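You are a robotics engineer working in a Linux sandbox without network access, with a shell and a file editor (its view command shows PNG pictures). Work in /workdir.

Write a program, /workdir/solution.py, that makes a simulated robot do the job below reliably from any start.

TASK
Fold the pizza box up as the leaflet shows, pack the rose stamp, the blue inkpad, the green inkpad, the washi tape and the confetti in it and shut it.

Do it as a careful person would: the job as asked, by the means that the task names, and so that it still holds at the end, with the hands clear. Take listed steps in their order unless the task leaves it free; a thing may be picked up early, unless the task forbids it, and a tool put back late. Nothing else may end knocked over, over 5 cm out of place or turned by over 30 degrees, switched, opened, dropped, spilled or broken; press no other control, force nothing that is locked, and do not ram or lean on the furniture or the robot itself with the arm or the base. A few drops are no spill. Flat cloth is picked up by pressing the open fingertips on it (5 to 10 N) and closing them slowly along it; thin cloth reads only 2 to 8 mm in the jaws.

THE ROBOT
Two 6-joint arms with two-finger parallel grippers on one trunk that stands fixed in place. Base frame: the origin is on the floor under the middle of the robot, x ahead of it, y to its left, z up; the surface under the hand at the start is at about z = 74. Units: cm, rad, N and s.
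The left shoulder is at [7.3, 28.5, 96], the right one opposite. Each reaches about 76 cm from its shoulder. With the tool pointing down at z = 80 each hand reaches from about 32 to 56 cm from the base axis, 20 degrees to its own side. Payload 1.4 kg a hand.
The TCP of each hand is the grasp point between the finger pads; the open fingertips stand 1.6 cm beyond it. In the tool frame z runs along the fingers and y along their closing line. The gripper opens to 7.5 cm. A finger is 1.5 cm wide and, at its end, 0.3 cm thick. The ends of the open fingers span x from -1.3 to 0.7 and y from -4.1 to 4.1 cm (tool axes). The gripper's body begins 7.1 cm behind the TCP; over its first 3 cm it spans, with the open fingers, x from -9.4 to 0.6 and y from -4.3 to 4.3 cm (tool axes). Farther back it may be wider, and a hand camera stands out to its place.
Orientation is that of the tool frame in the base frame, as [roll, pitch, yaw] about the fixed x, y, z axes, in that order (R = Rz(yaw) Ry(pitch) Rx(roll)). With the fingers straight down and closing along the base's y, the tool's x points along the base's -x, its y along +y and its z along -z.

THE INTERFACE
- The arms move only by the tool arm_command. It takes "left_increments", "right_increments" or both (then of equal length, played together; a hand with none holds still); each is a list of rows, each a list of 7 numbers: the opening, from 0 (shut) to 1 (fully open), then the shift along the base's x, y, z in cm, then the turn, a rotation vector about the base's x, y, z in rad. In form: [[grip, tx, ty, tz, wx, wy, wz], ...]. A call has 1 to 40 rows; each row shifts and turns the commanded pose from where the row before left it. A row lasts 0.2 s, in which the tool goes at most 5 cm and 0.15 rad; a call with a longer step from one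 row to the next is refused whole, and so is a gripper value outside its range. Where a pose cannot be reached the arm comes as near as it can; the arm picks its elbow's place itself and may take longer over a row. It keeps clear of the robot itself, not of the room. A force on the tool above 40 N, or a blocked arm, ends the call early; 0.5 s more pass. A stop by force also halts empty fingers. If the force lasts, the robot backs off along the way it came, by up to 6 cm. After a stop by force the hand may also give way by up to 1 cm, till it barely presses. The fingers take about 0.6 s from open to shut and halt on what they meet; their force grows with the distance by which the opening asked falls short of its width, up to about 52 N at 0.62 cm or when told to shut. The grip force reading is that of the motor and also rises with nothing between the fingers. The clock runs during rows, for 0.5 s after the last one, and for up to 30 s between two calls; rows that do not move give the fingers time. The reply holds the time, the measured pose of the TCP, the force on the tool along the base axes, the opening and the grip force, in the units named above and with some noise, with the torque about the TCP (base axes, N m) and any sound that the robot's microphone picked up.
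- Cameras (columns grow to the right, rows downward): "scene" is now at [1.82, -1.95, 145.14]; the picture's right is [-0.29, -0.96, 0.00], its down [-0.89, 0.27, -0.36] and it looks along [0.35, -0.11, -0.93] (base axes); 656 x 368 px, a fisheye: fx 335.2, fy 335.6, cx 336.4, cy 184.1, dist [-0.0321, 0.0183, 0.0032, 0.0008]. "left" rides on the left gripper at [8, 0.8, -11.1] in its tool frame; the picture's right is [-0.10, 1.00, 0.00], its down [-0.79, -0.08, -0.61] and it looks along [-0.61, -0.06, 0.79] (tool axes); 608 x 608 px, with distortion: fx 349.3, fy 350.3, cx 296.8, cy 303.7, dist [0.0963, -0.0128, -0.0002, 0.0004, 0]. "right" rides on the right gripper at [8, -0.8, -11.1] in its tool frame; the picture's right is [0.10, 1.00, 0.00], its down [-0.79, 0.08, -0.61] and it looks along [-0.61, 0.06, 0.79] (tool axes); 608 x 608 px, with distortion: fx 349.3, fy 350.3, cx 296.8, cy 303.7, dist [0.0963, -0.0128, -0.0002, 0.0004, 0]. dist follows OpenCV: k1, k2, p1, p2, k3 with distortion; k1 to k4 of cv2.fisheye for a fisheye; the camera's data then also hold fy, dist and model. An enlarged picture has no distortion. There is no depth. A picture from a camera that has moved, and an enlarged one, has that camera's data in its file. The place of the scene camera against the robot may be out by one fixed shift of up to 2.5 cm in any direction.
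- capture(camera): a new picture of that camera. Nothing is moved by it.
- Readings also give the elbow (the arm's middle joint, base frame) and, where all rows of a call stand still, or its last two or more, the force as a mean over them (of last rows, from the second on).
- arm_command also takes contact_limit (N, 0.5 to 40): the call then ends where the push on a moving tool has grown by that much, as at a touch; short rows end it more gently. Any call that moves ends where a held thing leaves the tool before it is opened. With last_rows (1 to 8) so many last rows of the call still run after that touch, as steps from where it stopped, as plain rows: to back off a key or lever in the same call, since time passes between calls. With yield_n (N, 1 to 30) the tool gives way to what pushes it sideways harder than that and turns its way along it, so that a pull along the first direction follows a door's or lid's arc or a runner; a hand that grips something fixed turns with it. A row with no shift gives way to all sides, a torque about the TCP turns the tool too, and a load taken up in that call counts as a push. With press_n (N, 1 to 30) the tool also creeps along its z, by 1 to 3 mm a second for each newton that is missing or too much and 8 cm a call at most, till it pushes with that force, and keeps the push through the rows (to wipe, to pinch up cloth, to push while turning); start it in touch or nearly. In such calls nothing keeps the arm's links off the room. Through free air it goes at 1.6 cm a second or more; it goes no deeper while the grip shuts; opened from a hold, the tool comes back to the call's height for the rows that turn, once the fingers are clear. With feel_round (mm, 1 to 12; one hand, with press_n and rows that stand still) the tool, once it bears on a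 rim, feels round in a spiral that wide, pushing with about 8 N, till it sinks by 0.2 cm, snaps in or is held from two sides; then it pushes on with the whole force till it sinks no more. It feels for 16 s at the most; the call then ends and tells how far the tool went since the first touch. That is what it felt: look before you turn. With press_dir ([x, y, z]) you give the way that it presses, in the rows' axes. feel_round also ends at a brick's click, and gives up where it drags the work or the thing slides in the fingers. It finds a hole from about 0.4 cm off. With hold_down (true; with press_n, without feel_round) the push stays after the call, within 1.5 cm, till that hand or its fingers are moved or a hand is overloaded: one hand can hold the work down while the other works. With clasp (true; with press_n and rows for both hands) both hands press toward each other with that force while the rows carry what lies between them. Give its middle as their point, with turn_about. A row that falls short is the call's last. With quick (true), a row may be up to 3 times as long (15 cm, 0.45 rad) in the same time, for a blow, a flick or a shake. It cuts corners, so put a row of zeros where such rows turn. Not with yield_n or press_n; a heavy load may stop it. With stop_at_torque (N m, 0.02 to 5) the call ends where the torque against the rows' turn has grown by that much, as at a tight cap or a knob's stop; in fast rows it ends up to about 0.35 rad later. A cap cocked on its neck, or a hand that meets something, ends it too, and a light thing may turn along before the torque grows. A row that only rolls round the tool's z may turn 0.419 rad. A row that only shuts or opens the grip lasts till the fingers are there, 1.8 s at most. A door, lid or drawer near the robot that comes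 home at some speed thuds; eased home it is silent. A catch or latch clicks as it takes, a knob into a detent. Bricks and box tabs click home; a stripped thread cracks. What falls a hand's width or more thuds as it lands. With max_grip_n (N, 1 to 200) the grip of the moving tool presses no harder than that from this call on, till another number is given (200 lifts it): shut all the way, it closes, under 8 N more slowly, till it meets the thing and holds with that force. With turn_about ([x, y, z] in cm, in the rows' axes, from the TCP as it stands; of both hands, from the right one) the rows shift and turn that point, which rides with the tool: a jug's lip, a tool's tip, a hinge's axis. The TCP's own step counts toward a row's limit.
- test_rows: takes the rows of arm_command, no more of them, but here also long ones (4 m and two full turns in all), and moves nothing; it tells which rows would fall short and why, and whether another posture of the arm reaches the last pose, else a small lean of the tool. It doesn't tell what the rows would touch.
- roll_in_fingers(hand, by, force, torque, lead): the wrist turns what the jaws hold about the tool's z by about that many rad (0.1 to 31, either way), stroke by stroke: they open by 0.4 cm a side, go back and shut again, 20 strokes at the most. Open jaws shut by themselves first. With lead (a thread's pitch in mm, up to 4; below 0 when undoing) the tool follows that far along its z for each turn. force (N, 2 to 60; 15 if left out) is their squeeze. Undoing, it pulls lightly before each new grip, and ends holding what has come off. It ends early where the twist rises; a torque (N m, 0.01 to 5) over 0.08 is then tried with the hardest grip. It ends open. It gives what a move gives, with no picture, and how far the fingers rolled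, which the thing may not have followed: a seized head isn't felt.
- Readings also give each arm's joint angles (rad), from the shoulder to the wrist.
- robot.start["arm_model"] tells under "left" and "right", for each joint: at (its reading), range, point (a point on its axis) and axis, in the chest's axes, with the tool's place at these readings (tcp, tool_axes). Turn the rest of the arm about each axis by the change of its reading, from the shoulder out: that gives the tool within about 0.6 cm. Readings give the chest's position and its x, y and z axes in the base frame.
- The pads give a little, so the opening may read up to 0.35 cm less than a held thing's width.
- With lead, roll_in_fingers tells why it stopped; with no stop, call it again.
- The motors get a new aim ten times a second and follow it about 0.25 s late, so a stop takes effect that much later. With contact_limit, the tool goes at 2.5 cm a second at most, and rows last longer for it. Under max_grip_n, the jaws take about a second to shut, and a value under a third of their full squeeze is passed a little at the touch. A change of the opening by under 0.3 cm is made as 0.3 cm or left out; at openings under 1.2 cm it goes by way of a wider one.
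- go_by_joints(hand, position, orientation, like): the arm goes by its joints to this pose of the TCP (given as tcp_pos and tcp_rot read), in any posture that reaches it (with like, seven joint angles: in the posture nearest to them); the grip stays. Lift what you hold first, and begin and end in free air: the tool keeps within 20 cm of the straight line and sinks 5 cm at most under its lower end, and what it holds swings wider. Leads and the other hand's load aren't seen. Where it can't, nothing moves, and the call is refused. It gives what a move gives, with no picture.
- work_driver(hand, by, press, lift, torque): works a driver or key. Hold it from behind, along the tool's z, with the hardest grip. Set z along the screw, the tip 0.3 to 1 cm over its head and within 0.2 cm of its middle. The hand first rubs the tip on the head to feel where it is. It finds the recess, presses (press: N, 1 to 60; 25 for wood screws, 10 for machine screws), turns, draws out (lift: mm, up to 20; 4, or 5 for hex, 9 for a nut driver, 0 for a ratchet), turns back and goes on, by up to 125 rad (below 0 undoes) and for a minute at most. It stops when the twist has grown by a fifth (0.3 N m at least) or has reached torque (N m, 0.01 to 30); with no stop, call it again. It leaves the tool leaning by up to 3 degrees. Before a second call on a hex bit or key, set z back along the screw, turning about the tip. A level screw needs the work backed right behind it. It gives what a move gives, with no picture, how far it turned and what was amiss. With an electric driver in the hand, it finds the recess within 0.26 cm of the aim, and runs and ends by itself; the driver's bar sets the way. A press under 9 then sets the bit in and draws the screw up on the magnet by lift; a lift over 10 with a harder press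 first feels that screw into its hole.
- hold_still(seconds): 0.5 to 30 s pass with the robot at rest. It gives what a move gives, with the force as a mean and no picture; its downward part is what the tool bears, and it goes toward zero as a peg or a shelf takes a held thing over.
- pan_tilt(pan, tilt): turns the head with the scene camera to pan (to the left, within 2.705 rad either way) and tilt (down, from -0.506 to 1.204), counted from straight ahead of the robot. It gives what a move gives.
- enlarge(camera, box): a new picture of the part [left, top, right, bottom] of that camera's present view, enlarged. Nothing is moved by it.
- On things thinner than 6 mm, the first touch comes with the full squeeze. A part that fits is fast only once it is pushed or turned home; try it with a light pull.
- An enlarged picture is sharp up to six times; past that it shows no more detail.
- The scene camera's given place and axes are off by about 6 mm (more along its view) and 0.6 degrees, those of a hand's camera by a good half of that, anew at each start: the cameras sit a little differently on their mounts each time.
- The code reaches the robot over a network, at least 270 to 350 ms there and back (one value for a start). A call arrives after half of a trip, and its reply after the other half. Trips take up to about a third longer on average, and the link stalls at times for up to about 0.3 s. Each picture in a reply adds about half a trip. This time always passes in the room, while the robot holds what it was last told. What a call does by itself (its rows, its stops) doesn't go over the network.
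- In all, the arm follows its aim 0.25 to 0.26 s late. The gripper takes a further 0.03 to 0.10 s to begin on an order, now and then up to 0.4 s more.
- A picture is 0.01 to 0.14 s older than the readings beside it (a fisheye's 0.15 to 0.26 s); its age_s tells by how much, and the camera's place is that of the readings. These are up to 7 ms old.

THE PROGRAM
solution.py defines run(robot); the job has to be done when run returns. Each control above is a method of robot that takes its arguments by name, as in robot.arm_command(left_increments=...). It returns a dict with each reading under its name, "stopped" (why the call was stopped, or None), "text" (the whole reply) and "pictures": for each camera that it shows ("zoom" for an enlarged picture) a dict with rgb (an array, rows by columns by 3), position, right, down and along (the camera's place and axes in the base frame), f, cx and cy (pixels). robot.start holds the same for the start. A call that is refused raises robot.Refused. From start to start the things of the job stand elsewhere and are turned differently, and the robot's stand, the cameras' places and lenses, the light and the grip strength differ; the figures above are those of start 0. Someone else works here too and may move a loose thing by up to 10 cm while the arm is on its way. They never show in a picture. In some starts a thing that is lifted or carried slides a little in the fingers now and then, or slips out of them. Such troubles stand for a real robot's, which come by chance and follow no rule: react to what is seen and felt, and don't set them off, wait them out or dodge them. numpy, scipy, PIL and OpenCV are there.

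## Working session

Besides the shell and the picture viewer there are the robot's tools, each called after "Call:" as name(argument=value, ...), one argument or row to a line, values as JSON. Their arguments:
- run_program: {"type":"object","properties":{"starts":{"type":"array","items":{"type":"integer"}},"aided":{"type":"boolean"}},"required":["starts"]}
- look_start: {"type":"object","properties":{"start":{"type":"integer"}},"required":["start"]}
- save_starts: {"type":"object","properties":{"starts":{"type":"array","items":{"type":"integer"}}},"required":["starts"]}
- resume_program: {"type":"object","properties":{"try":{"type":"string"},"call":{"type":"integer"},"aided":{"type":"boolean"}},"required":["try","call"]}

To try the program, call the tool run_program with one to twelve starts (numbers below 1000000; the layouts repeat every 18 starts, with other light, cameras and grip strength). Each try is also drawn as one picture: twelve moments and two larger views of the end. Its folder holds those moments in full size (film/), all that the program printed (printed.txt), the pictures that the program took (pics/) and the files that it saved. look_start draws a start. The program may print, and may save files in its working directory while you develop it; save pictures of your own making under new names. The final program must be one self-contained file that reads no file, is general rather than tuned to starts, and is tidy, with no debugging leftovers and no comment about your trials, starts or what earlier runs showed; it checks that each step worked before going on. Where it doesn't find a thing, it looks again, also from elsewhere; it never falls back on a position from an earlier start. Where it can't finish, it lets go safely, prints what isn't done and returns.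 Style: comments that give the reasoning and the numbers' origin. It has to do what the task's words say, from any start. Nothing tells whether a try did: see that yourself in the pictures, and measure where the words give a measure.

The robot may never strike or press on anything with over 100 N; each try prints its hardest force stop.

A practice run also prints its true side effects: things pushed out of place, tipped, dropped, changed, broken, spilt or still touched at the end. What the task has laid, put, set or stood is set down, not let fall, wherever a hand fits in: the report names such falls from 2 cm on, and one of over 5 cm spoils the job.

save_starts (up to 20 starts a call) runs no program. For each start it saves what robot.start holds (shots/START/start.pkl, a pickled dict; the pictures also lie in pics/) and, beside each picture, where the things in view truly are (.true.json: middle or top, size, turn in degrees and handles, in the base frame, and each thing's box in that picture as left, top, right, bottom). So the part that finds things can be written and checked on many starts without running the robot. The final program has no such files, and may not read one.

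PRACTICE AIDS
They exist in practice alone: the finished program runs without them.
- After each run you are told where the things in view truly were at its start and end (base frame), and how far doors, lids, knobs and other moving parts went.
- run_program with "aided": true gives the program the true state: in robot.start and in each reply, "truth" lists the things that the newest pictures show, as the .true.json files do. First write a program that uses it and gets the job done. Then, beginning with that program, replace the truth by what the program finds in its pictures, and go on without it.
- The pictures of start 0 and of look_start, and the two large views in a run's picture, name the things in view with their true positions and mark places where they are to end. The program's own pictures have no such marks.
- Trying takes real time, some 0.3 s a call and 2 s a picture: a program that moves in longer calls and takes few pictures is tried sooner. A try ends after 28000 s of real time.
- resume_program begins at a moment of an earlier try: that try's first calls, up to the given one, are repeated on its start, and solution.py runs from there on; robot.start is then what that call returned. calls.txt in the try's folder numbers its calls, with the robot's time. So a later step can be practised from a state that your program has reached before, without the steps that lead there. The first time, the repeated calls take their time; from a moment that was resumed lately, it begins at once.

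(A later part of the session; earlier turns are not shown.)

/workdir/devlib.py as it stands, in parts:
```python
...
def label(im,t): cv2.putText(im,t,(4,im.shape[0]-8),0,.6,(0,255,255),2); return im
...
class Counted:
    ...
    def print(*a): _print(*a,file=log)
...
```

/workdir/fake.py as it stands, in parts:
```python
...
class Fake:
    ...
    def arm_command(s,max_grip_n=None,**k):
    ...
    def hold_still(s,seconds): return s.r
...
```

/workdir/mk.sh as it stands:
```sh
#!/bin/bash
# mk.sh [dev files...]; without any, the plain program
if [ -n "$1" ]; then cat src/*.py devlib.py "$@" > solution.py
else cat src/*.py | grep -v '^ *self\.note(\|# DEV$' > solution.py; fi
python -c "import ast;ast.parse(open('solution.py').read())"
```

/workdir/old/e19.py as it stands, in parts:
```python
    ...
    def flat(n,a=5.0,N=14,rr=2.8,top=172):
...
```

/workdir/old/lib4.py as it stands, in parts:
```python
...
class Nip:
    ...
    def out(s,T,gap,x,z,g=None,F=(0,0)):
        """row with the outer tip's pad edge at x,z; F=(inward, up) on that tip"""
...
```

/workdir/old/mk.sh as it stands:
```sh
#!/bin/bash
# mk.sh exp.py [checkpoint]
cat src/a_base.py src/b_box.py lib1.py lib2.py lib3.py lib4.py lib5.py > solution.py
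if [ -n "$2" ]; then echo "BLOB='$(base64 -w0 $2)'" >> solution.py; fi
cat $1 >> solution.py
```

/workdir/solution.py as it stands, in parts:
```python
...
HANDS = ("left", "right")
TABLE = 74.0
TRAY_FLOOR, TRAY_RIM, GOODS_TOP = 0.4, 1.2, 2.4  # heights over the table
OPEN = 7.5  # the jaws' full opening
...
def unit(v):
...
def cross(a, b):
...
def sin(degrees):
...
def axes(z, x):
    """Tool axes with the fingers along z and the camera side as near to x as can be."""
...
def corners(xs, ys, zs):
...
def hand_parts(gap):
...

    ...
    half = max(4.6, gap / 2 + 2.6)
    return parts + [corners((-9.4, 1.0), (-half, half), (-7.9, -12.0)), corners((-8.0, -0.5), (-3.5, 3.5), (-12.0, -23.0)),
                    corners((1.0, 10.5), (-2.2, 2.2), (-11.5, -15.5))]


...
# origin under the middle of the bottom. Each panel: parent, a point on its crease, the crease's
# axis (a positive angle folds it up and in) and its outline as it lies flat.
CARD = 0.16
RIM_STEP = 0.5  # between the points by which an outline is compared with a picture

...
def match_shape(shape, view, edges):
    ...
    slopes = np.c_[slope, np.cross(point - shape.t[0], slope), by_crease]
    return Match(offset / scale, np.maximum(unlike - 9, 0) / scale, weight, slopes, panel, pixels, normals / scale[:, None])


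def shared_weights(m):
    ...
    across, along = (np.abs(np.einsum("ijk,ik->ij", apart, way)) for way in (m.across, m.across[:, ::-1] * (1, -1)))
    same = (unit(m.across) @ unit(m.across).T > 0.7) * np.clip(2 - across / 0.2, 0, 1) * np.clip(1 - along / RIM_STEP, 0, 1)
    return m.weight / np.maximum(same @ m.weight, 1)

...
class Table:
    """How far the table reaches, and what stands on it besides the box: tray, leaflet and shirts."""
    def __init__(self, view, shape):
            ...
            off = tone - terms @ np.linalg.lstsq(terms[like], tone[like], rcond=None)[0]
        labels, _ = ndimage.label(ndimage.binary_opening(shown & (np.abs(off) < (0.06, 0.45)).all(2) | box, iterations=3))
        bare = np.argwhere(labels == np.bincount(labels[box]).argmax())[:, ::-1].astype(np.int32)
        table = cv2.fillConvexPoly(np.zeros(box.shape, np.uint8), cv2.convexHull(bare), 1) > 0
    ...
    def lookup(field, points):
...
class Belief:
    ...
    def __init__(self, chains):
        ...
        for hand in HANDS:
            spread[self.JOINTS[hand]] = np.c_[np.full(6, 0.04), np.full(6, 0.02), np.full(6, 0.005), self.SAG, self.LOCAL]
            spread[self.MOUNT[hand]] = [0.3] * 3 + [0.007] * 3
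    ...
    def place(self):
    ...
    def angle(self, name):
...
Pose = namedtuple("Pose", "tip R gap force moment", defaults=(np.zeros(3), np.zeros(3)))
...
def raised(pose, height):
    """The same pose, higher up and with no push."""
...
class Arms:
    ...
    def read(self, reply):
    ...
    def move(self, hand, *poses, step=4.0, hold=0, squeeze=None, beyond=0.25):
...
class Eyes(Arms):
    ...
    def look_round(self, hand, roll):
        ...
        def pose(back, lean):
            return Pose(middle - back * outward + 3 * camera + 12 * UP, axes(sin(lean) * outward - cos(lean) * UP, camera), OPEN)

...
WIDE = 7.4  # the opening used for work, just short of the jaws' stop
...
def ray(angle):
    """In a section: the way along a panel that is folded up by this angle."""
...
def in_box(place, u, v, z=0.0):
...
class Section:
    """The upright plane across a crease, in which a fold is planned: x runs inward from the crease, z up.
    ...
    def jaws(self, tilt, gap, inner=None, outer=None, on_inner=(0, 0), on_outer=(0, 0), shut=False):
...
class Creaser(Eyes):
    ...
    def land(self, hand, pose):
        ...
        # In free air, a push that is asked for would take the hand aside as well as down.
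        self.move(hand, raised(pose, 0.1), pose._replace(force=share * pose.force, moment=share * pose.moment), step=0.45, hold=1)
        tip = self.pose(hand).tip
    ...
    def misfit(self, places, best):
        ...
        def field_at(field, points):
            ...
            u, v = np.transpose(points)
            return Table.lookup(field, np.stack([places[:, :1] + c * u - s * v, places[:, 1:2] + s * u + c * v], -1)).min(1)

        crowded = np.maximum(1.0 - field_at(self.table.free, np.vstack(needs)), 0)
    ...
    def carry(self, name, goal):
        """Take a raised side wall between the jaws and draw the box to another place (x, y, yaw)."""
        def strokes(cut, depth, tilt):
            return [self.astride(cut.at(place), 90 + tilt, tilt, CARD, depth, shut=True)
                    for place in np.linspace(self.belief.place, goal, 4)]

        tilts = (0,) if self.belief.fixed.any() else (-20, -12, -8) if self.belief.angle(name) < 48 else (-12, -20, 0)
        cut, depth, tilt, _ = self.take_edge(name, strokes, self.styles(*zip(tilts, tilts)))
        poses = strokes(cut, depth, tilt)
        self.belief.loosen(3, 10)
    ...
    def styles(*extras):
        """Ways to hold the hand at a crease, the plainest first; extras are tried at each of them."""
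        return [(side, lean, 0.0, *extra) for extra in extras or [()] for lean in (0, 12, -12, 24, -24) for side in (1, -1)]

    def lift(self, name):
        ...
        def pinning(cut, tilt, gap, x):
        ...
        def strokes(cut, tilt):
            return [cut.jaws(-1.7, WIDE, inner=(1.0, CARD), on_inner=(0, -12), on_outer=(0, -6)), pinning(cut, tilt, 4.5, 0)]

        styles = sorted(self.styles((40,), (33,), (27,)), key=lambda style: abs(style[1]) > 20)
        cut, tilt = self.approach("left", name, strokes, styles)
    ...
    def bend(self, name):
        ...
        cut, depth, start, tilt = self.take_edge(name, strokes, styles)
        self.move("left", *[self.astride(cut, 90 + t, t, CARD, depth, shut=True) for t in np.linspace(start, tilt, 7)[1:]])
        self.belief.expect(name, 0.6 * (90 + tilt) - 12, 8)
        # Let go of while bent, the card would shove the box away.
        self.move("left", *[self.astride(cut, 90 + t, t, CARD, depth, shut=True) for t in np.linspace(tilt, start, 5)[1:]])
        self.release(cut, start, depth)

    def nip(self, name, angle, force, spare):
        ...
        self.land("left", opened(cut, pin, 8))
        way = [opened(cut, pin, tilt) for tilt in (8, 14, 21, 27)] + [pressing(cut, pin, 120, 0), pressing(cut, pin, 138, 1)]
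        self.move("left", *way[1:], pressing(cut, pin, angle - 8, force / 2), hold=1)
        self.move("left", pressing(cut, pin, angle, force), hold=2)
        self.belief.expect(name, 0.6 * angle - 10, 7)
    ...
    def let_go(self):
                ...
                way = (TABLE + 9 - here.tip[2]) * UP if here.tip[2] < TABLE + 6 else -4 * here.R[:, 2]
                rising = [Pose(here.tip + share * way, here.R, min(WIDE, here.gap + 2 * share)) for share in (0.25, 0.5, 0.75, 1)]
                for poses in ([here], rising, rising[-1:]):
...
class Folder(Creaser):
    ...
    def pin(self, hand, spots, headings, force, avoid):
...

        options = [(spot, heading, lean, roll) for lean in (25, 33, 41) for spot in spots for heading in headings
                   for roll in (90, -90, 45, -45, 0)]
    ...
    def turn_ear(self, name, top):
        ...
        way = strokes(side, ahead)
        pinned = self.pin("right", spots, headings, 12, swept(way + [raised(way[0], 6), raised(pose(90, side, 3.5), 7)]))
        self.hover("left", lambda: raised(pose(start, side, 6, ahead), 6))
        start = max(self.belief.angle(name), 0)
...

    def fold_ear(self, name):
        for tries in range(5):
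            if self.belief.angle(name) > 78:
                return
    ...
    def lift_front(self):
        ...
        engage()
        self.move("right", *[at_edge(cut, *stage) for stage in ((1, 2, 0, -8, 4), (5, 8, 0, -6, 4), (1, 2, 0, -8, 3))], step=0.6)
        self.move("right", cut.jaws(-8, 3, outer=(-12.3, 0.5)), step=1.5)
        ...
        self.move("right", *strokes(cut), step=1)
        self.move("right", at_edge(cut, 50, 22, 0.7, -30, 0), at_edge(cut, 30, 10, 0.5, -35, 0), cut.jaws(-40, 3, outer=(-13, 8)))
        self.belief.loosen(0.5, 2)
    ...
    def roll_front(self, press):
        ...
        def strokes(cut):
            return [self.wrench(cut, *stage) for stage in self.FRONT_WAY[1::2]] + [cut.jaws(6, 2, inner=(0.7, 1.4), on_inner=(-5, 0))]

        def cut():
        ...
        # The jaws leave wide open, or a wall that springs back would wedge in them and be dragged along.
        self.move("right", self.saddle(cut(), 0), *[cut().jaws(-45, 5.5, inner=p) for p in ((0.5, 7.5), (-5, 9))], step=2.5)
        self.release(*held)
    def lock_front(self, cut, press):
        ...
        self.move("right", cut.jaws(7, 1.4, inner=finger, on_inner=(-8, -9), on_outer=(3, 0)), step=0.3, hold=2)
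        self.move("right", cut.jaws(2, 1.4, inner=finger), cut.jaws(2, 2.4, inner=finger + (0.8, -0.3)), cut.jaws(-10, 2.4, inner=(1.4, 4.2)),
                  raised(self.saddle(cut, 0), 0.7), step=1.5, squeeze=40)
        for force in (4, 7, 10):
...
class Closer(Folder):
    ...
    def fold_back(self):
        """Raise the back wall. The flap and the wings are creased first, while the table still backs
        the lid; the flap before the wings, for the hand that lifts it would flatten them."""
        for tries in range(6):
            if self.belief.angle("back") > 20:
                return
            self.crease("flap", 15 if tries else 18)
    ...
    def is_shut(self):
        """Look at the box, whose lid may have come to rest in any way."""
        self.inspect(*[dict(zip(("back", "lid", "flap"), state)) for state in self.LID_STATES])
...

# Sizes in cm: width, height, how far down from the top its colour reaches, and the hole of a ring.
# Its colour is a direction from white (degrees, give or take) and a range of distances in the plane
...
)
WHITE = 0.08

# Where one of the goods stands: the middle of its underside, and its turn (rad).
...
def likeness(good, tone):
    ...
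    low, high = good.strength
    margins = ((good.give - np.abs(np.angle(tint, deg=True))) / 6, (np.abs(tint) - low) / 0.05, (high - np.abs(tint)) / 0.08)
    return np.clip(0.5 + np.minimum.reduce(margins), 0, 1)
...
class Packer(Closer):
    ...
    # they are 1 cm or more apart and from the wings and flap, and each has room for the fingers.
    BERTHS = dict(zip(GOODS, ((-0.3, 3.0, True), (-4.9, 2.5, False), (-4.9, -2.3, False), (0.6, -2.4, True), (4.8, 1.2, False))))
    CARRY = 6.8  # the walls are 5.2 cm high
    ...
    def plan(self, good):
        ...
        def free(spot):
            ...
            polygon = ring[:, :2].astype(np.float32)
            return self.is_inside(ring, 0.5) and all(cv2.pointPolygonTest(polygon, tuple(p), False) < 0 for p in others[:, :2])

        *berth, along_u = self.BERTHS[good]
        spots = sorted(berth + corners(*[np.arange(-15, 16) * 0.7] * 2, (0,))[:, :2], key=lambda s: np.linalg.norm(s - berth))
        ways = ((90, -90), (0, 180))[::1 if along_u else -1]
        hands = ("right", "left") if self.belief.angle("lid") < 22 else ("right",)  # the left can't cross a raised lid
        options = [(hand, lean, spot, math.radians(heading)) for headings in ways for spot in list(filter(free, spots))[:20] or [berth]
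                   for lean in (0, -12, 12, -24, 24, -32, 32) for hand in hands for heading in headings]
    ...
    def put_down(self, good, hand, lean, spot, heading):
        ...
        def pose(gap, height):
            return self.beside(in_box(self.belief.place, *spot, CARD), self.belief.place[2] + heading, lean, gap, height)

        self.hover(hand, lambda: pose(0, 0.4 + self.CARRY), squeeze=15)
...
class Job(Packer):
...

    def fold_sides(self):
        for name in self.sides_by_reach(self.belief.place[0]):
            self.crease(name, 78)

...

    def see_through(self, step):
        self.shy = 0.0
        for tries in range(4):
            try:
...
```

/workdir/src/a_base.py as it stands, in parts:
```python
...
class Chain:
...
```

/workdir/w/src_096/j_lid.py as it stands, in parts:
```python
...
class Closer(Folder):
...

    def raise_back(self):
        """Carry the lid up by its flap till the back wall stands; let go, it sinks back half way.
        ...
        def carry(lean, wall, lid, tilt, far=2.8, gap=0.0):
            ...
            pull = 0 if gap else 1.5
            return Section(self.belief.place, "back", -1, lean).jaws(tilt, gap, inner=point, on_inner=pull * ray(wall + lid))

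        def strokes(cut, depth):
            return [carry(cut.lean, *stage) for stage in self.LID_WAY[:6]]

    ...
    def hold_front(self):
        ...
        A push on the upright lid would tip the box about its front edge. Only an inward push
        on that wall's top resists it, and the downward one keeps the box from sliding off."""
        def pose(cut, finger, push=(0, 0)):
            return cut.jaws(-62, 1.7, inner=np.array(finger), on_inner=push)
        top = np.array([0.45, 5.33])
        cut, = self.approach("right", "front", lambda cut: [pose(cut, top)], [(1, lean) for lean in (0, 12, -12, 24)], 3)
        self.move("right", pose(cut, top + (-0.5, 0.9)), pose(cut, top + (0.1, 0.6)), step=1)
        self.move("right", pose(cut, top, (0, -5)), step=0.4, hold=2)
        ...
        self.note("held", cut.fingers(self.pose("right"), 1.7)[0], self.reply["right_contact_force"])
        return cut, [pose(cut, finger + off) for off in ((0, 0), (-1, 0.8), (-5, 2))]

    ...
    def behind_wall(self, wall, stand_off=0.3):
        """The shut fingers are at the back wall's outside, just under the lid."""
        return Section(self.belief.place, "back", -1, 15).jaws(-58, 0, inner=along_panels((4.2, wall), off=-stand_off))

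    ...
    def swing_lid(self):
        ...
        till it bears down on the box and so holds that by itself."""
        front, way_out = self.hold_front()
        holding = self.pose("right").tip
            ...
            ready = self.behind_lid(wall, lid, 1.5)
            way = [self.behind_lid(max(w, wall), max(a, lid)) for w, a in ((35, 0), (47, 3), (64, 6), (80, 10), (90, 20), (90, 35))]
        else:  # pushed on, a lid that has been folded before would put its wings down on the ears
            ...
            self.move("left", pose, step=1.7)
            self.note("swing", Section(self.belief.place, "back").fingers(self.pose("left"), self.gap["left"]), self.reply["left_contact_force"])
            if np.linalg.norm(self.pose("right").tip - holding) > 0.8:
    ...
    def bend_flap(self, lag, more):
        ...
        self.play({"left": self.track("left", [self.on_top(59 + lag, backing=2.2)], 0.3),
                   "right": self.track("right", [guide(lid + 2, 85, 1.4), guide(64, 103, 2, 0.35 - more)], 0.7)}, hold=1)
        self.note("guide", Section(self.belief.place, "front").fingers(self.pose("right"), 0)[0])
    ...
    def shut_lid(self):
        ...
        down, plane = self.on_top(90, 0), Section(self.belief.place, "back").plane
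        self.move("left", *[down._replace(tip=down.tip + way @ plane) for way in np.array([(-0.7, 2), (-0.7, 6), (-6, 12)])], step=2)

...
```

```bash
cd /workdir && cp solution.py w/before_wrap.py && python - <<'E'
import glob
def sub(a,b):
    fs=[f for f in glob.glob('src/*.py') if a in open(f).read()]
    assert len(fs)==1 and open(fs[0]).read().count(a)==1,(a,fs)
    s=open(fs[0]).read(); open(fs[0],'w').write(s.replace(a,b))
def wrap(before,after,indent):
    sub(before+' '+after,before+'\n'+' '*indent+after)
wrap('return Pose(middle - back * outward + 3 * camera + 12 * UP,','axes(sin(lean)',24)
wrap('moment=share * pose.moment),','step=0.45',18)
wrap('min(WIDE, here.gap + 2 * share))','for share',26)
wrap('((1, 2, 0, -8, 4), (5, 8, 0, -6, 4), (1, 2, 0, -8, 3))],','step=0.6',18)
wrap('at_edge(cut, 30, 10, 0.5, -35, 0),','cut.jaws(-40',18)
sub('self.FRONT_WAY[1::2]] + [cut.jaws(6,','self.FRONT_WAY[1::2]] + [\n                cut.jaws(6,')
sub('''cut.jaws(2, 2.4, inner=finger + (0.8, -0.3)), cut.jaws(-10, 2.4, inner=(1.4, 4.2)),
                  raised(''','''cut.jaws(2, 2.4, inner=finger + (0.8, -0.3)),
                  cut.jaws(-10, 2.4, inner=(1.4, 4.2)), raised(''')
wrap('way = [self.behind_lid(max(w, wall), max(a, lid))','for w, a',19)
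wrap('*[down._replace(tip=down.tip + way @ plane)','for way in',28)
wrap('(-4.9, -2.3, False),','(0.6, -2.4, True)',30)
sub('''return self.is_inside(ring, 0.5) and all(cv2.pointPolygonTest(polygon, tuple(p), False) < 0 for p in others[:, :2])''',
'''return self.is_inside(ring, 0.5) and all(
                cv2.pointPolygonTest(polygon, tuple(p), False) < 0 for p in others[:, :2])''')
wrap('* 2, (0,))[:, :2],','key=lambda s',23)
wrap('options = [(hand, lean, spot, math.radians(heading)) for headings in ways','for spot in',19)
sub('''    return parts + [corners((-9.4, 1.0), (-half, half), (-7.9, -12.0)), corners(''','''    return parts + [corners((-9.4, 1.0), (-half, half), (-7.9, -12.0)),
                    corners(''')
wrap('weight, slopes,','panel, pixels, normals / scale',17)
sub('''    same = (unit(m.across) @ unit(m.across).T > 0.7) * np.clip(2 - across / 0.2, 0, 1) * np.clip(1 - along / RIM_STEP, 0, 1)
''','''    parallel = unit(m.across) @ unit(m.across).T > 0.7
    same = parallel * np.clip(2 - across / 0.2, 0, 1) * np.clip(1 - along / RIM_STEP, 0, 1)
''')
sub('''        labels, _ = ndimage.label(ndimage.binary_opening(shown & (np.abs(off) < (0.06, 0.45)).all(2) | box, iterations=3))
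''','''        plain = shown & (np.abs(off) < (0.06, 0.45)).all(2)
        labels, _ = ndimage.label(ndimage.binary_opening(plain | box, iterations=3))
''')
wrap('np.full(6, 0.02), np.full(6, 0.005),','self.SAG, self.LOCAL',46)
sub('''            return Table.lookup(field, np.stack([places[:, :1] + c * u - s * v, places[:, 1:2] + s * u + c * v], -1)).min(1)
''','''            x, y = places[:, :1] + c * u - s * v, places[:, 1:2] + s * u + c * v
            return Table.lookup(field, np.stack([x, y], -1)).min(1)
''')
wrap('for extra in extras or [()]','for lean in (0, 12, -12, 24, -24)',16)
wrap('on_outer=(0, -6)),','pinning(cut, tilt, 4.5, 0)]',20)
sub('''        self.move("left", *[self.astride(cut, 90 + t, t, CARD, depth, shut=True) for t in np.linspace(start, tilt, 7)[1:]])
''','''        self.move("left", *[strokes(cut, depth, t)[0]._replace(gap=0.0) for t in np.linspace(start, tilt, 7)[1:]])
''')
sub('''        self.move("left", *[self.astride(cut, 90 + t, t, CARD, depth, shut=True) for t in np.linspace(tilt, start, 5)[1:]])
''','''        self.move("left", *[strokes(cut, depth, t)[0]._replace(gap=0.0) for t in np.linspace(tilt, start, 5)[1:]])
''')
sub('''        def strokes(cut, depth, tilt):
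            return [self.astride(cut, 90 + tilt, tilt, CARD, depth)]

        styles = self.styles((-20, 38), (-12, 38), (-20, 32), (-12, 32), (-8, 27))
        cut, depth, start, tilt = self.take_edge(name, strokes, styles)
        self.move("left", *[strokes(cut, depth, t)[0]._replace(gap=0.0) for t in np.linspace(start, tilt, 7)[1:]])
''','''        def holding(cut, depth, *tilts):
            return [self.astride(cut, 90 + tilt, tilt, CARD, depth, shut=True) for tilt in tilts]

        styles = self.styles((-20, 38), (-12, 38), (-20, 32), (-12, 32), (-8, 27))
        cut, depth, start, tilt = self.take_edge(name, holding, styles)
        self.move("left", *holding(cut, depth, *np.linspace(start, tilt, 7)[1:]))
''')
sub('''*[strokes(cut, depth, t)[0]._replace(gap=0.0) for t in np.linspace(tilt, start, 5)[1:]])''','''*holding(cut, depth, *np.linspace(tilt, start, 5)[1:]))''')
sub('''        way = [opened(cut, pin, tilt) for tilt in (8, 14, 21, 27)] + [pressing(cut, pin, 120, 0), pressing(cut, pin, 138, 1)]
''','''        way = [opened(cut, pin, tilt) for tilt in (8, 14, 21, 27)]
        way += [pressing(cut, pin, 120, 0), pressing(cut, pin, 138, 1)]
''')
sub('''        pinned = self.pin("right", spots, headings, 12, swept(way + [raised(way[0], 6), raised(pose(90, side, 3.5), 7)]))
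''','''        sweep = swept(way + [raised(way[0], 6), raised(pose(90, side, 3.5), 7)])
        pinned = self.pin("right", spots, headings, 12, sweep)
''')
wrap('for p in ((0.5, 7.5), (-5, 9))],','step=2.5)',18)
sub('''            return Section(self.belief.place, "back", -1, lean).jaws(tilt, gap, inner=point, on_inner=pull * ray(wall + lid))
''','''            return self.at_back(lean).jaws(tilt, gap, inner=point, on_inner=pull * ray(wall + lid))
''')
sub('''        cut, = self.approach("right", "front", lambda cut: [pose(cut, top)], [(1, lean) for lean in (0, 12, -12, 24)], 3)
''','''        styles = [(1, lean) for lean in (0, 12, -12, 24)]
        cut, = self.approach("right", "front", lambda cut: [pose(cut, top)], styles, 3)
''')
wrap('guide(64, 103, 2, 0.35 - more)], 0.7)},','hold=1)',18)
wrap('np.abs(np.angle(tint, deg=True))) / 6,','(np.abs(tint) - low)',15)
sub('''            return self.beside(in_box(self.belief.place, *spot, CARD), self.belief.place[2] + heading, lean, gap, height)
''','''            place = self.belief.place
            return self.beside(in_box(place, *spot, CARD), place[2] + heading, lean, gap, height)
''')
sub('''        front, way_out = self.hold_front()''','''        way_out = self.hold_front()''')
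sub('''        return cut, [pose(cut, finger + off)''','''        return [pose(cut, finger + off)''')
sub('''        on that wall's top resists it, and the downward one keeps the box from sliding off."""''','''        on that wall's top resists it, and the downward one keeps the box from sliding off.
        Gives the poses by which the hand leaves again."""''')
sub('''        def strokes(cut, depth):
            return [carry(cut.lean''','''        def strokes(cut, _):
            return [carry(cut.lean''')
sub('''    def raise_back(self):''','''    def at_back(self, lean=15):
        """The back's section for the left hand, whose camera is on the robot's side and which leans that way."""
        return Section(self.belief.place, "back", -1, lean)

    def raise_back(self):''')
s=open('src/j_lid.py').read()
s=s.replace('Section(self.belief.place, "back", -1, lean).jaws','self.at_back(lean).jaws').replace('Section(self.belief.place, "back", -1, 15).','self.at_back().')
s=s.replace('Section(self.belief.place, "back").','self.at_back().')
open('src/j_lid.py','w').write(s)
E
./mk.sh; python unused.py | grep -v spacing; awk 'length>120' solution.py; diff w/before_wrap.py solution.py | grep -c .; grep -n "at_back" solution.py; python - <<'E'
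import numpy as np
UP=np.array([0,0,1.]); inward=np.array([0,-1,0.]); print(-1*np.cross(UP,inward))
E
```

```text
DEV 0
note( 0
LAST 0
trial 0
earlier 0
truth 0
205
1837:    def at_back(self, lean=15):
1849:            return self.at_back(lean).jaws(tilt, gap, inner=point, on_inner=pull * ray(wall + lid))
1908:        return self.at_back(lean).jaws(tilt, gap, inner=on_lid(wall, lid, far, -stand_off))
1912:        return self.at_back().jaws(-58, 0, inner=along_panels((4.2, wall), off=-stand_off))
1917:        return self.at_back().span(
1934:            way += [self.at_back().jaws(-60, gap, outer=(-0.7, 5.3)) for gap in (0, WIDE)]
2008:            high = self.at_back().fingers(self.pose("left"), self.gap["left"])[0][1] - 5.3
2036:        down, plane = self.on_top(90, 0), self.at_back().plane
[-1. -0.  0.]
```

```bash
cd /workdir && python - <<'E'
import glob
def sub(a,b):
    fs=[f for f in glob.glob('src/*.py') if a in open(f).read()]
    assert len(fs)==1 and open(fs[0]).read().count(a)==1,(a,fs)
    s=open(fs[0]).read(); open(fs[0],'w').write(s.replace(a,b))
sub('TABLE = 74.0\n','TABLE = 74.0  # as stated; each touch on it corrects the arm\'s readings against this height\n')
sub('''# axis (a positive angle folds it up and in) and its outline as it lies flat.
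CARD = 0.16
''','''# axis (a positive angle folds it up and in) and its outline as it lies flat. The sizes are measured
# in pictures of the flat blank; most numbers in the strokes further down follow from them.
CARD = 0.16  # its thickness, as the shut jaws read it
''')
sub('# Sizes in cm: width, height, how far down from the top its colour reaches, and the hole of a ring.','# Sizes as pictures show them: width, height, how far down its colour reaches, and the hole of a ring.')
sub('''WHITE = 0.08
''','''WHITE = 0.08  # log(red / green) of white, for the table is a little bluish
''')
sub('''    def fold_sides(self):
''','''    def fold_sides(self):
        """The side walls need stand at 78 degrees only; the front wall's lock draws them upright."""
''')
sub('''    def fold_ear(self, name):
''','''    def fold_ear(self, name):
        """Folded to 168 degrees, an ear springs back to about a right angle."""
''')
sub('''        the lid; the flap before the wings, for the hand that lifts it would flatten them."""''','''        the lid; the flap before the wings, for the hand that lifts it would flatten them.

        The wings enter between the side walls by themselves once they stand at 85 degrees. The
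        flap is raised only so far that the jaws can take it."""''')
sub('''        """Look at the box, whose lid may have come to rest in any way."""''','''        """Look at the box, whose lid may have come to rest in any way. Shut, the back wall's and the
        lid's angles add up to 180 degrees; 6 less leave the lid's front edge 1.4 cm high."""''')
sub('''    def see_through(self, step):
''','''    def see_through(self, step):
        """Do a step; after a trouble that it can't mend by itself, look at everything anew and begin it again."""
''')
E
./mk.sh; python unused.py | grep -v spacing; awk 'length>120' solution.py; python -c "
import solution; print('ok')"; cp solution.py w/final_097.py
```

```text
DEV 0
note( 0
LAST 0
trial 0
earlier 0
truth 0
ok
```

Call:
run_program(
  starts=[108,109],
)

```text
start 108: the program ran to its end; ended at 1301 s after 582 calls; force stops 0; side effects: none; picture: runs/097_start108/film.png
truly, at the start (base frame, cm): pizza box middle [31.7, 3.2, 74.1], turned -16.0 degrees; rose stamp middle [39.5, -20.6, 75.4], turned -85.0 degrees; pizza box inside top [31.8, 3.3, 74.2], turned -16.0 degrees; blue inkpad middle [46.7, -20.4, 75.3], turned -94.0 degrees; green inkpad middle [46.7, -27.6, 75.3], turned -86.0 degrees; washi tape middle [39.5, -27.7, 75.3], turned -90.0 degrees; confetti middle [32.3, -24.0, 75.4], turned -90.0 degrees; pizza box front wall middle [29.0, -6.1, 74.1], turned to -0.0 degrees (shut 90.0, open 0.0); pizza box wall top middle [28.2, -8.8, 74.1], turned to -0.0 degrees (shut 90.0, open 0.0); pizza box left front ear middle [18.8, -3.1, 74.1], turned to -0.0 degrees (shut 90.0, open 0.0); pizza box left side middle [21.4, 6.2, 74.1], turned to -0.0 degrees (shut 90.0, open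 0.0); pizza box inner wall middle [27.5, -11.5, 74.1], turned to -0.0 degrees (shut 90.0, open 0.0); pizza box right front ear middle [39.3, -9.1, 74.1], turned to -0.0 degrees (shut 90.0, open 0.0); gift goods tray middle [39.5, -24.0, 74.6], turned -90.0 degrees; pizza box right side middle [42.0, 0.2, 74.1], turned to -0.0 degrees (shut 90.0, open 0.0); pizza box back wall middle [34.4, 12.4, 74.1], turned to -0.0 degrees (shut 90.0, open 0.0)
truly, at the end (base frame, cm): pizza box middle [37.9, 4.7, 74.1], turned -1.0 degrees; folded cream t-shirt middle [51.2, -55.5, 77.1], turned -89.0 degrees; folded cream t-shirt middle [51.5, -55.1, 75.0], turned -91.0 degrees; gift goods tray middle [39.6, -24.2, 74.6], turned -90.0 degrees
truly, parts that move: pizza box front wall turns from 90 (shut) to 0 (open) degrees: -0 at the start, -3.6 to 90.5 on the way, 89.5 at the end; pizza box wall top turns from 90 (shut) to 0 (open) degrees: -0 at the start, -0.3 to 97.1 on the way, 86 at the end; pizza box left front ear turns from 90 (shut) to 0 (open) degrees: -0 at the start, -11.1 to 166.1 on the way, 89.6 at the end; pizza box left side turns from 90 (shut) to 0 (open) degrees: -0 at the start, -0 to 141.4 on the way, 89.2 at the end; pizza box inner wall turns from 90 (shut) to 0 (open) degrees: -0 at the start, -0 to 104.6 on the way, 93.2 at the end; pizza box right front ear turns from 90 (shut) to 0 (open) degrees: -0 at the start, -10 to 165.5 on the way, 89.6 at the end; pizza box right side turns from 90 (shut) to 0 (open) degrees: -0 at the start, -0 to 140.9 on the way, 89.2 at the end; pizza box back wall turns from 90 (shut) to 0 (open) degrees: -0 at the start, -1.1 to 90.5 on the way, 87.6 at the end
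the box is folded, packed and shut

start 109: the program ran to its end; ended at 640 s after 284 calls; force stops 2, the hardest at 40 N; side effects: none; picture: runs/097_start109/film.png
truly, at the start (base frame, cm): pizza box middle [47.9, 20.4, 74.1], turned -9.0 degrees; rose stamp middle [43.2, -22.5, 75.4], turned 89.0 degrees; pizza box inside top [47.9, 20.5, 74.2], turned -9.0 degrees; blue inkpad middle [36.1, -21.9, 75.3], turned 80.0 degrees; green inkpad middle [36.8, -14.7, 75.3], turned 87.0 degrees; washi tape middle [44.0, -15.4, 75.3], turned 84.0 degrees; confetti middle [50.8, -19.9, 75.4], turned 84.0 degrees; pizza box left front ear middle [35.8, 12.5, 74.1], turned to -0.0 degrees (shut 90.0, open 0.0); gift goods tray middle [43.6, -19.1, 74.6], turned 84.0 degrees; pizza box left side middle [37.3, 22.1, 74.1], turned to -0.0 degrees (shut 90.0, open 0.0); pizza box wall top middle [45.9, 8.0, 74.1], turned to -0.0 degrees (shut 90.0, open 0.0); pizza box front wall middle [46.3, 10.9, 74.1], turned to -0.0 degrees (shut 90.0, open 0.0); pizza box inner wall middle [45.4, 5.3, 74.1], turned to -0.0 degrees (shut 90.0, open 0.0); pizza box left back ear middle [38.8, 31.6, 74.1], turned to 0.0 degrees (shut 90.0, open 0.0); pizza box right front ear middle [56.9, 9.1, 74.1], turned to -0.0 degrees (shut 90.0, open 0.0); pizza box back wall middle [49.4, 29.9, 74.1], turned to -0.0 degrees (shut 90.0, open 0.0)
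truly, at the end (base frame, cm): pizza box middle [41.1, 13.4, 74.1], turned -3.0 degrees; rose stamp middle [43.2, -22.5, 75.4], turned 89.0 degrees; pizza box inside top [41.1, 13.5, 74.3], turned -3.0 degrees; blue inkpad middle [36.1, -21.9, 75.3], turned 80.0 degrees; green inkpad middle [36.8, -14.7, 75.3], turned 87.0 degrees; washi tape middle [44.0, -15.4, 75.3], turned 84.0 degrees; confetti middle [50.8, -19.9, 75.4], turned 84.0 degrees; pizza box left lid wing middle [32.3, 33.0, 74.1], turned to 0.6 degrees (shut 90.0, open 0.0); pizza box lid flap middle [42.3, 41.0, 74.1], turned to 0.0 degrees (shut 90.0, open 0.0); pizza box lid middle [42.0, 32.2, 74.1], turned to -0.0 degrees (shut 90.0, open 0.0); pizza box left back ear middle [35.6, 20.5, 77.2], turned to 88.1 degrees (shut 90.0, open 0.0); pizza box back wall middle [41.6, 23.0, 74.1], turned to 0.0 degrees (shut 90.0, open 0.0); pizza box right lid wing middle [51.6, 32.1, 74.1], turned to 0.6 degrees (shut 90.0, open 0.0); pizza box right back ear middle [47.3, 20.0, 77.2], turned to 87.1 degrees (shut 90.0, open 0.0); pizza box left side middle [32.5, 13.8, 76.7], turned to 79.0 degrees (shut 90.0, open 0.0); folded cream t-shirt middle [61.2, -45.5, 77.1], turned -89.0 degrees
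truly, parts that move: pizza box left front ear turns from 90 (shut) to 0 (open) degrees: -0 at the start, -6.3 to -0 on the way, -0.3 at the end; pizza box left side turns from 90 (shut) to 0 (open) degrees: -0 at the start, -0 to 139 on the way, 79 at the end; pizza box wall top turns from 90 (shut) to 0 (open) degrees: -0 at the start, -0.3 to 0.7 on the way, -0 at the end; pizza box front wall turns from 90 (shut) to 0 (open) degrees: -0 at the start, -2 to 1.1 on the way, -0.1 at the end; pizza box inner wall turns from 90 (shut) to 0 (open) degrees: -0 at the start, -0.1 to 0.9 on the way, 0.1 at the end; pizza box left back ear turns from 90 (shut) to 0 (open) degrees: 0 at the start, -6.3 to 166.9 on the way, 88.1 at the end; pizza box right front ear turns from 90 (shut) to 0 (open) degrees: -0 at the start, -3.3 to 1 on the way, -0.8 at the end; pizza box back wall turns from 90 (shut) to 0 (open) degrees: -0 at the start, -1.5 to 0.2 on the way, 0 at the end
trying again: stopped in row 8 (left hand): the force on the tool passed its limit at 40 N (the readings are from after the stop); the commanded pose is now the measured one
trying again: stopped in row 7 (left hand): the force on the tool passed its limit at 40 N (the readings are from after the stop); the commanded pose is now the measured one
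trying again: a pose is out of reach
while letting go: a pose is out of reach
while letting go: a pose is out of reach
trying again: a pose is out of reach
while letting go: a pose is out of reach
while letting go: a pose is out of reach
trying again: a pose is out of reach
while letting go: a pose is out of reach
while letting go: a pose is out of reach
trying again: a pose is out of reach
while letting go: a pose is out of reach
while letting go: a pose is out of reach
trying again: a pose is out of reach
while letting go: a pose is out of reach
while letting go: a pose is out of reach
the earFL doesn't stay in; not done: the ears, the front wall, the wings, flap and back wall, packing, shutting the lid
```

```bash
cd /workdir && ls runs/097_start109 runs/097_start109/film; tail -75 runs/097_start109/calls.txt | cut -c1-260
```

```text
runs/097_start109:
calls.txt
film
film.png
pics
printed.txt
solution.py

runs/097_start109/film:
00_0s.png
01_14s.png
02_50s.png
03_78s.png
04_102s.png
05_147s.png
06_186s.png
07_266s.png
08_334s.png
09_413s.png
10_582s.png
11_640s.png
210 476.3 s arm_command
211 478.3 s arm_command
212 482.6 s arm_command
213 482.9 s enlarge
214 488.4 s arm_command
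215 488.7 s capture
216 490.5 s arm_command
217 493.0 s arm_command
218 494.5 s arm_command
219 499.3 s arm_command
220 500.7 s arm_command
221 501.7 s arm_command
222 502.7 s arm_command
223 504.5 s arm_command
224 507.3 s arm_command
225 508.7 s arm_command
226 513.5 s arm_command
227 513.8 s enlarge
228 519.3 s arm_command
229 519.5 s capture
230 521.4 s arm_command
231 524.1 s arm_command
232 525.5 s arm_command
233 530.4 s arm_command
234 531.8 s arm_command
235 532.8 s arm_command
236 533.8 s arm_command
237 535.6 s arm_command
238 538.4 s arm_command
239 539.8 s arm_command
240 544.7 s arm_command
241 545.0 s enlarge
242 550.4 s arm_command
243 550.7 s capture
244 552.3 s arm_command
245 554.9 s arm_command
246 556.3 s arm_command
247 561.2 s arm_command
248 562.6 s arm_command
249 563.6 s arm_command
250 564.6 s arm_command
251 566.4 s arm_command
252 569.7 s arm_command
253 571.1 s arm_command
254 576.0 s arm_command
255 576.3 s enlarge
256 581.7 s arm_command
257 581.9 s capture
258 583.8 s arm_command
259 586.4 s arm_command
260 587.8 s arm_command
261 592.6 s arm_command
262 594.0 s arm_command
263 595.0 s arm_command
264 596.0 s arm_command
265 597.8 s arm_command
266 600.6 s arm_command
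267 602.0 s arm_command
268 606.8 s arm_command
269 607.1 s enlarge
270 612.4 s arm_command
271 612.7 s capture
272 614.3 s arm_command
273 617.0 s arm_command
274 618.3 s arm_command
275 623.2 s arm_command
276 624.6 s arm_command
277 625.6 s arm_command
278 626.6 s arm_command
279 628.4 s arm_command
280 631.7 s arm_command
281 633.1 s arm_command
282 638.1 s arm_command
283 638.4 s enlarge
284 639.8 s arm_command
```

View /workdir/runs/097_start109/film.png

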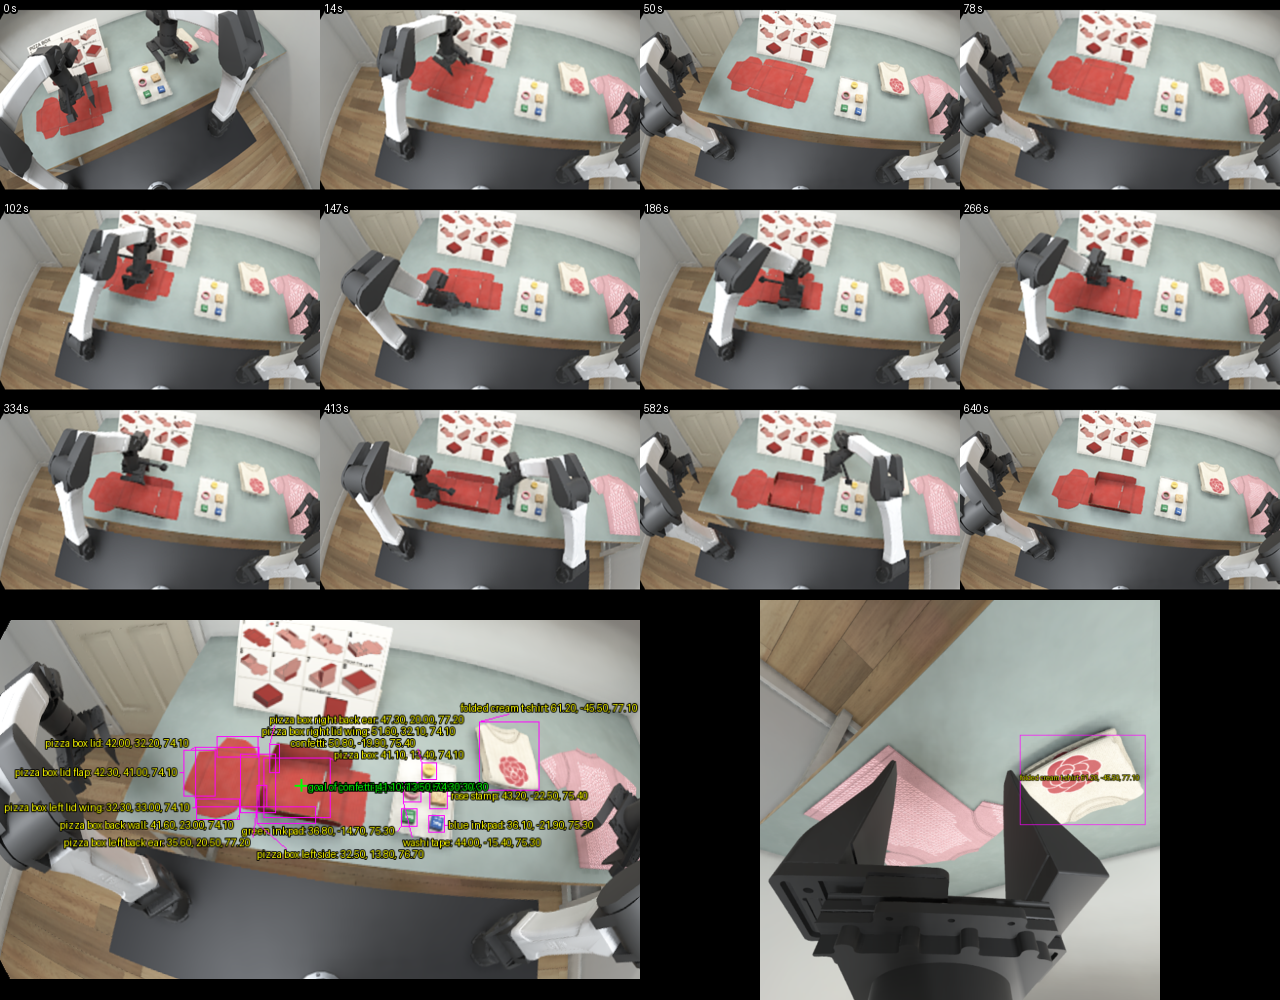

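```bash
cd /workdir && cat rs.sh x9.py; cp runs/096_start9/start.pkl w/some_start.pkl; cat > x11.py <<'E'
@guarded
def run(robot):
    st=robot.start
    print(st.keys()); print(st['text'][:1500])
    pickle.dump({k:v for k,v in st.items() if k!='pictures'},open('start.pkl','wb'))
    t=robot.test_rows(left_increments=[[1,0,0,-1,0,0,0]])
    print(t.keys(), t['text'])
    d=np.array(st['right_tcp_pos'])-np.array(st['left_tcp_pos'])+[0,0,5]
    t=robot.test_rows(left_increments=[[1,*map(float,d/2),0,0,0]]*2+[[1,0,10,10,0,0,0]])
    print(t['text'])
E
./mk.sh x11.py
```

```text
#!/bin/bash
# rs.sh devfile run call
echo "RUN,CALL='$2',$3" > w/args.py; ./mk.sh w/args.py $1; python -c "import ast;ast.parse(open('solution.py').read())"; date
@guarded
def run(robot):
    j=devjob(robot,Job); j.find_blank()
    for i,name in enumerate(('sideL','sideR','flap','wingR','wingL')):
        FOCUS.clear(); FOCUS.add(name)
        for n in range(4):
            j.note('VAR',name)
            j.attempt(j.lift,name)
            j.note('RESULT')
            if j.belief.angle(name)>=18: break
        if i==0: j.settle(38,15)
```

Call:
resume_program(
  try="097_start109",
  call=219,
)

```text
start 109: the program ran to its end; ended at 500 s after 2 calls; force stops 2, the hardest at 40 N; side effects: kit box inner is still touched; picture: runs/098_start109/film.png
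truly, at the start (base frame, cm): pizza box middle [47.9, 20.4, 74.1], turned -9.0 degrees; rose stamp middle [43.2, -22.5, 75.4], turned 89.0 degrees; pizza box inside top [47.9, 20.5, 74.2], turned -9.0 degrees; blue inkpad middle [36.1, -21.9, 75.3], turned 80.0 degrees; green inkpad middle [36.8, -14.7, 75.3], turned 87.0 degrees; washi tape middle [44.0, -15.4, 75.3], turned 84.0 degrees; confetti middle [50.8, -19.9, 75.4], turned 84.0 degrees; pizza box left front ear middle [35.8, 12.5, 74.1], turned to -0.0 degrees (shut 90.0, open 0.0); gift goods tray middle [43.6, -19.1, 74.6], turned 84.0 degrees; pizza box left side middle [37.3, 22.1, 74.1], turned to -0.0 degrees (shut 90.0, open 0.0); pizza box wall top middle [45.9, 8.0, 74.1], turned to -0.0 degrees (shut 90.0, open 0.0); pizza box front wall middle [46.3, 10.9, 74.1], turned to -0.0 degrees (shut 90.0, open 0.0); pizza box inner wall middle [45.4, 5.3, 74.1], turned to -0.0 degrees (shut 90.0, open 0.0); pizza box left back ear middle [38.8, 31.6, 74.1], turned to 0.0 degrees (shut 90.0, open 0.0); pizza box right front ear middle [56.9, 9.1, 74.1], turned to -0.0 degrees (shut 90.0, open 0.0); pizza box back wall middle [49.4, 29.9, 74.1], turned to -0.0 degrees (shut 90.0, open 0.0)
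truly, at the end (base frame, cm): pizza box middle [40.8, 14.3, 74.1], turned -2.0 degrees; rose stamp middle [43.2, -22.5, 75.4], turned 89.0 degrees; pizza box inside top [40.8, 14.5, 74.3], turned -2.0 degrees; blue inkpad middle [36.1, -21.9, 75.3], turned 80.0 degrees; green inkpad middle [36.8, -14.7, 75.3], turned 87.0 degrees; washi tape middle [44.0, -15.4, 75.3], turned 84.0 degrees; confetti middle [50.8, -19.9, 75.4], turned 84.0 degrees; pizza box inner wall middle [40.2, -1.0, 74.1], turned to 0.3 degrees (shut 90.0, open 0.0); pizza box wall top middle [40.3, 1.8, 74.1], turned to -0.3 degrees (shut 90.0, open 0.0); pizza box right front ear middle [49.1, 4.3, 76.6], turned to -0.9 degrees (shut 90.0, open 0.0); pizza box left front ear middle [31.8, 5.0, 76.6], turned to -0.3 degrees (shut 90.0, open 0.0); pizza box front wall middle [40.4, 4.7, 74.1], turned to 0.0 degrees (shut 90.0, open 0.0); pizza box left side middle [32.2, 14.7, 76.7], turned to 79.1 degrees (shut 90.0, open 0.0); gift goods tray middle [43.6, -19.1, 74.6], turned 84.0 degrees; pizza box right side middle [49.5, 14.0, 76.7], turned to 78.3 degrees (shut 90.0, open 0.0); pizza box left back ear middle [35.3, 21.4, 77.2], turned to 88.2 degrees (shut 90.0, open 0.0)
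truly, parts that move: pizza box left front ear turns from 90 (shut) to 0 (open) degrees: -0 at the start, -6.3 to -0 on the way, -0.3 at the end; pizza box left side turns from 90 (shut) to 0 (open) degrees: -0 at the start, -0 to 139 on the way, 79.1 at the end; pizza box wall top turns from 90 (shut) to 0 (open) degrees: -0 at the start, -0.3 to 0.7 on the way, -0.3 at the end; pizza box front wall turns from 90 (shut) to 0 (open) degrees: -0 at the start, -2 to 1.1 on the way, 0 at the end; pizza box inner wall turns from 90 (shut) to 0 (open) degrees: -0 at the start, -0.1 to 0.9 on the way, 0.3 at the end; pizza box left back ear turns from 90 (shut) to 0 (open) degrees: 0 at the start, -6.3 to 166.9 on the way, 88.2 at the end; pizza box right front ear turns from 90 (shut) to 0 (open) degrees: -0 at the start, -3.3 to 1 on the way, -0.9 at the end; pizza box back wall turns from 90 (shut) to 0 (open) degrees: -0 at the start, -1.5 to 0.2 on the way, -0.1 at the end
dict_keys(['stopped', 'text', 'time', 'left_tcp_pos', 'left_tcp_rot', 'left_contact_force', 'left_torque', 'left_finger_gap', 'left_finger_force', 'left_joint angles', 'left_elbow', 'left hand out of reach, approached as far as the arm can', 'right_tcp_pos', 'right_tcp_rot', 'right_contact_force', 'right_torque', 'right_finger_gap', 'right_finger_force', 'right_joint angles', 'right_elbow', "left joints allow a turn about the tool's z of", 'chest position', 'chest axes', 'head pan, tilt', 'stops so far', 'pictures', 'arm_model'])
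time: 499.3
left_tcp_pos: [31.9, 2.96, 85.59]
left_tcp_rot: [3.082, 0.031, 1.512]
left_contact_force: [1.1, -0.5, -0.4]
left_torque: [0.04, 0.02, 0.06]
left_finger_gap: 5.97
left_finger_force: 0.0
left_joint angles: [0.895, 0.536, 0.0, 1.639, 0.904, 1.593, -0.735]
left_elbow: [15.7, 17.91, 118.72]
left hand out of reach, approached as far as the arm can: row 20 (row 20: the arm would meet the other arm; short by 0.5 cm and 0.017 rad)
right_tcp_pos: [46.25, -3.16, 75.68]
right_tcp_rot: [2.574, -0.035, -2.934]
right_contact_force: [-0.4, 0.8, 13.2]
right_torque: [0.02, 0.02, 0.0]
right_finger_gap: 0.0
right_finger_force: 0.1
right_joint angles: [0.387, 1.185, 0.0, 0.991, 0.885, 1.007, 0.213]
right_elbow: [30.51, -20.0, 105.9]
left joints allow a turn about the tool's z of: [1.222, -2.967]
chest position: [0.0, 0.01, 96.01]
chest axes: [[1.0, 0.0, 0.0002], [0.0, 1.0, 0.0], [-0.0002, 0.0, 1.0]]
head pan, tilt: [0.152, 1.098]
stops so far: 2, the hardest at 40 N
dict_keys(['stopped', 'text', 'every row is in reach', 'pictures']) every row is in reach
left hand would fall short: row 1, 2, 3 (row 1: the arm would meet the other arm; short by 7.5 cm and 0.0 rad; another posture of the arm reaches the last pose)
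```

```bash
cd /workdir && cat > x11.py <<'E'
@guarded
def run(robot):
    st=robot.start
    ch={h:Chain(st,h) for h in HANDS}
    robot.arm_command(left_increments=[[0,0,3,2,0,0,0]]*4,right_increments=[[0,0,-2,3,0,0,0]]*4)
    rng=np.random.default_rng(0); out=[]
    for gl,gr in ((0,0),(1,0),(1,1)):
        robot.arm_command(left_increments=[[gl,0,0,0,0,0,0]]*6,right_increments=[[gr,0,0,0,0,0,0]]*6)
        r=robot.hold_still(seconds=1)
        P={h:(np.array(r[h+'_tcp_pos']),Rotation.from_euler('xyz',r[h+'_tcp_rot']).as_matrix()) for h in HANDS}
        def rand(h,c):
            while True:
                p=c+rng.uniform(-1,1,3)*(5,3,4)
                a=rng.uniform(0,6.28); l=rng.uniform(0,55); z=np.array([sin(l)*math.cos(a),sin(l)*math.sin(a),-cos(l)])
                b=rng.uniform(0,6.28); R=axes(z,(math.cos(b),math.sin(b),0))
                q=ch[h].inverse(p+TIP*R[:,2],R)
                if ch[h].room(q)>.15 and np.linalg.norm(turn_of(R@P[h][1].T))<2.6: return p,R
        n=0
        while n<450:
            pr,Rr=rand('right',np.array([40,-4,82.])); pl,Rl=rand('left',np.array([39,-4,84.]))
            a=rng.uniform(-1.3,1.3); d=unit([math.sin(a),math.cos(a),rng.uniform(0,.6)])
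            p0=pl+26*d
            if min(ch['left'].room(ch['left'].inverse(p0-s*d+TIP*Rl[:,2],Rl)) for s in (0,9,18,26))<.05: continue
            def row(g,dp,dR): return [g,*map(float,dp),*map(float,turn_of(dR))]
            Z=np.zeros(3);I=np.eye(3)
            L=[row(gl,p0-P['left'][0],Rl@P['left'][1].T),row(gl,Z,I)]+[row(gl,-26*d,I)]
            Rw=[row(gr,Z,I),row(gr,pr-P['right'][0],Rr@P['right'][1].T),row(gr,Z,I)]
            n+=1
            try: t=robot.test_rows(left_increments=L,right_increments=Rw)['text']
            except robot.Refused as e: t='REF '+str(e)
            out.append((gl,gr,pr,Rr,pl,Rl,d,t))
        pickle.dump(out,open('coll.pkl','wb'))
    for o in out[:12]: print(o[-1])
E
./mk.sh x11.py
```

```text
(no output)
```

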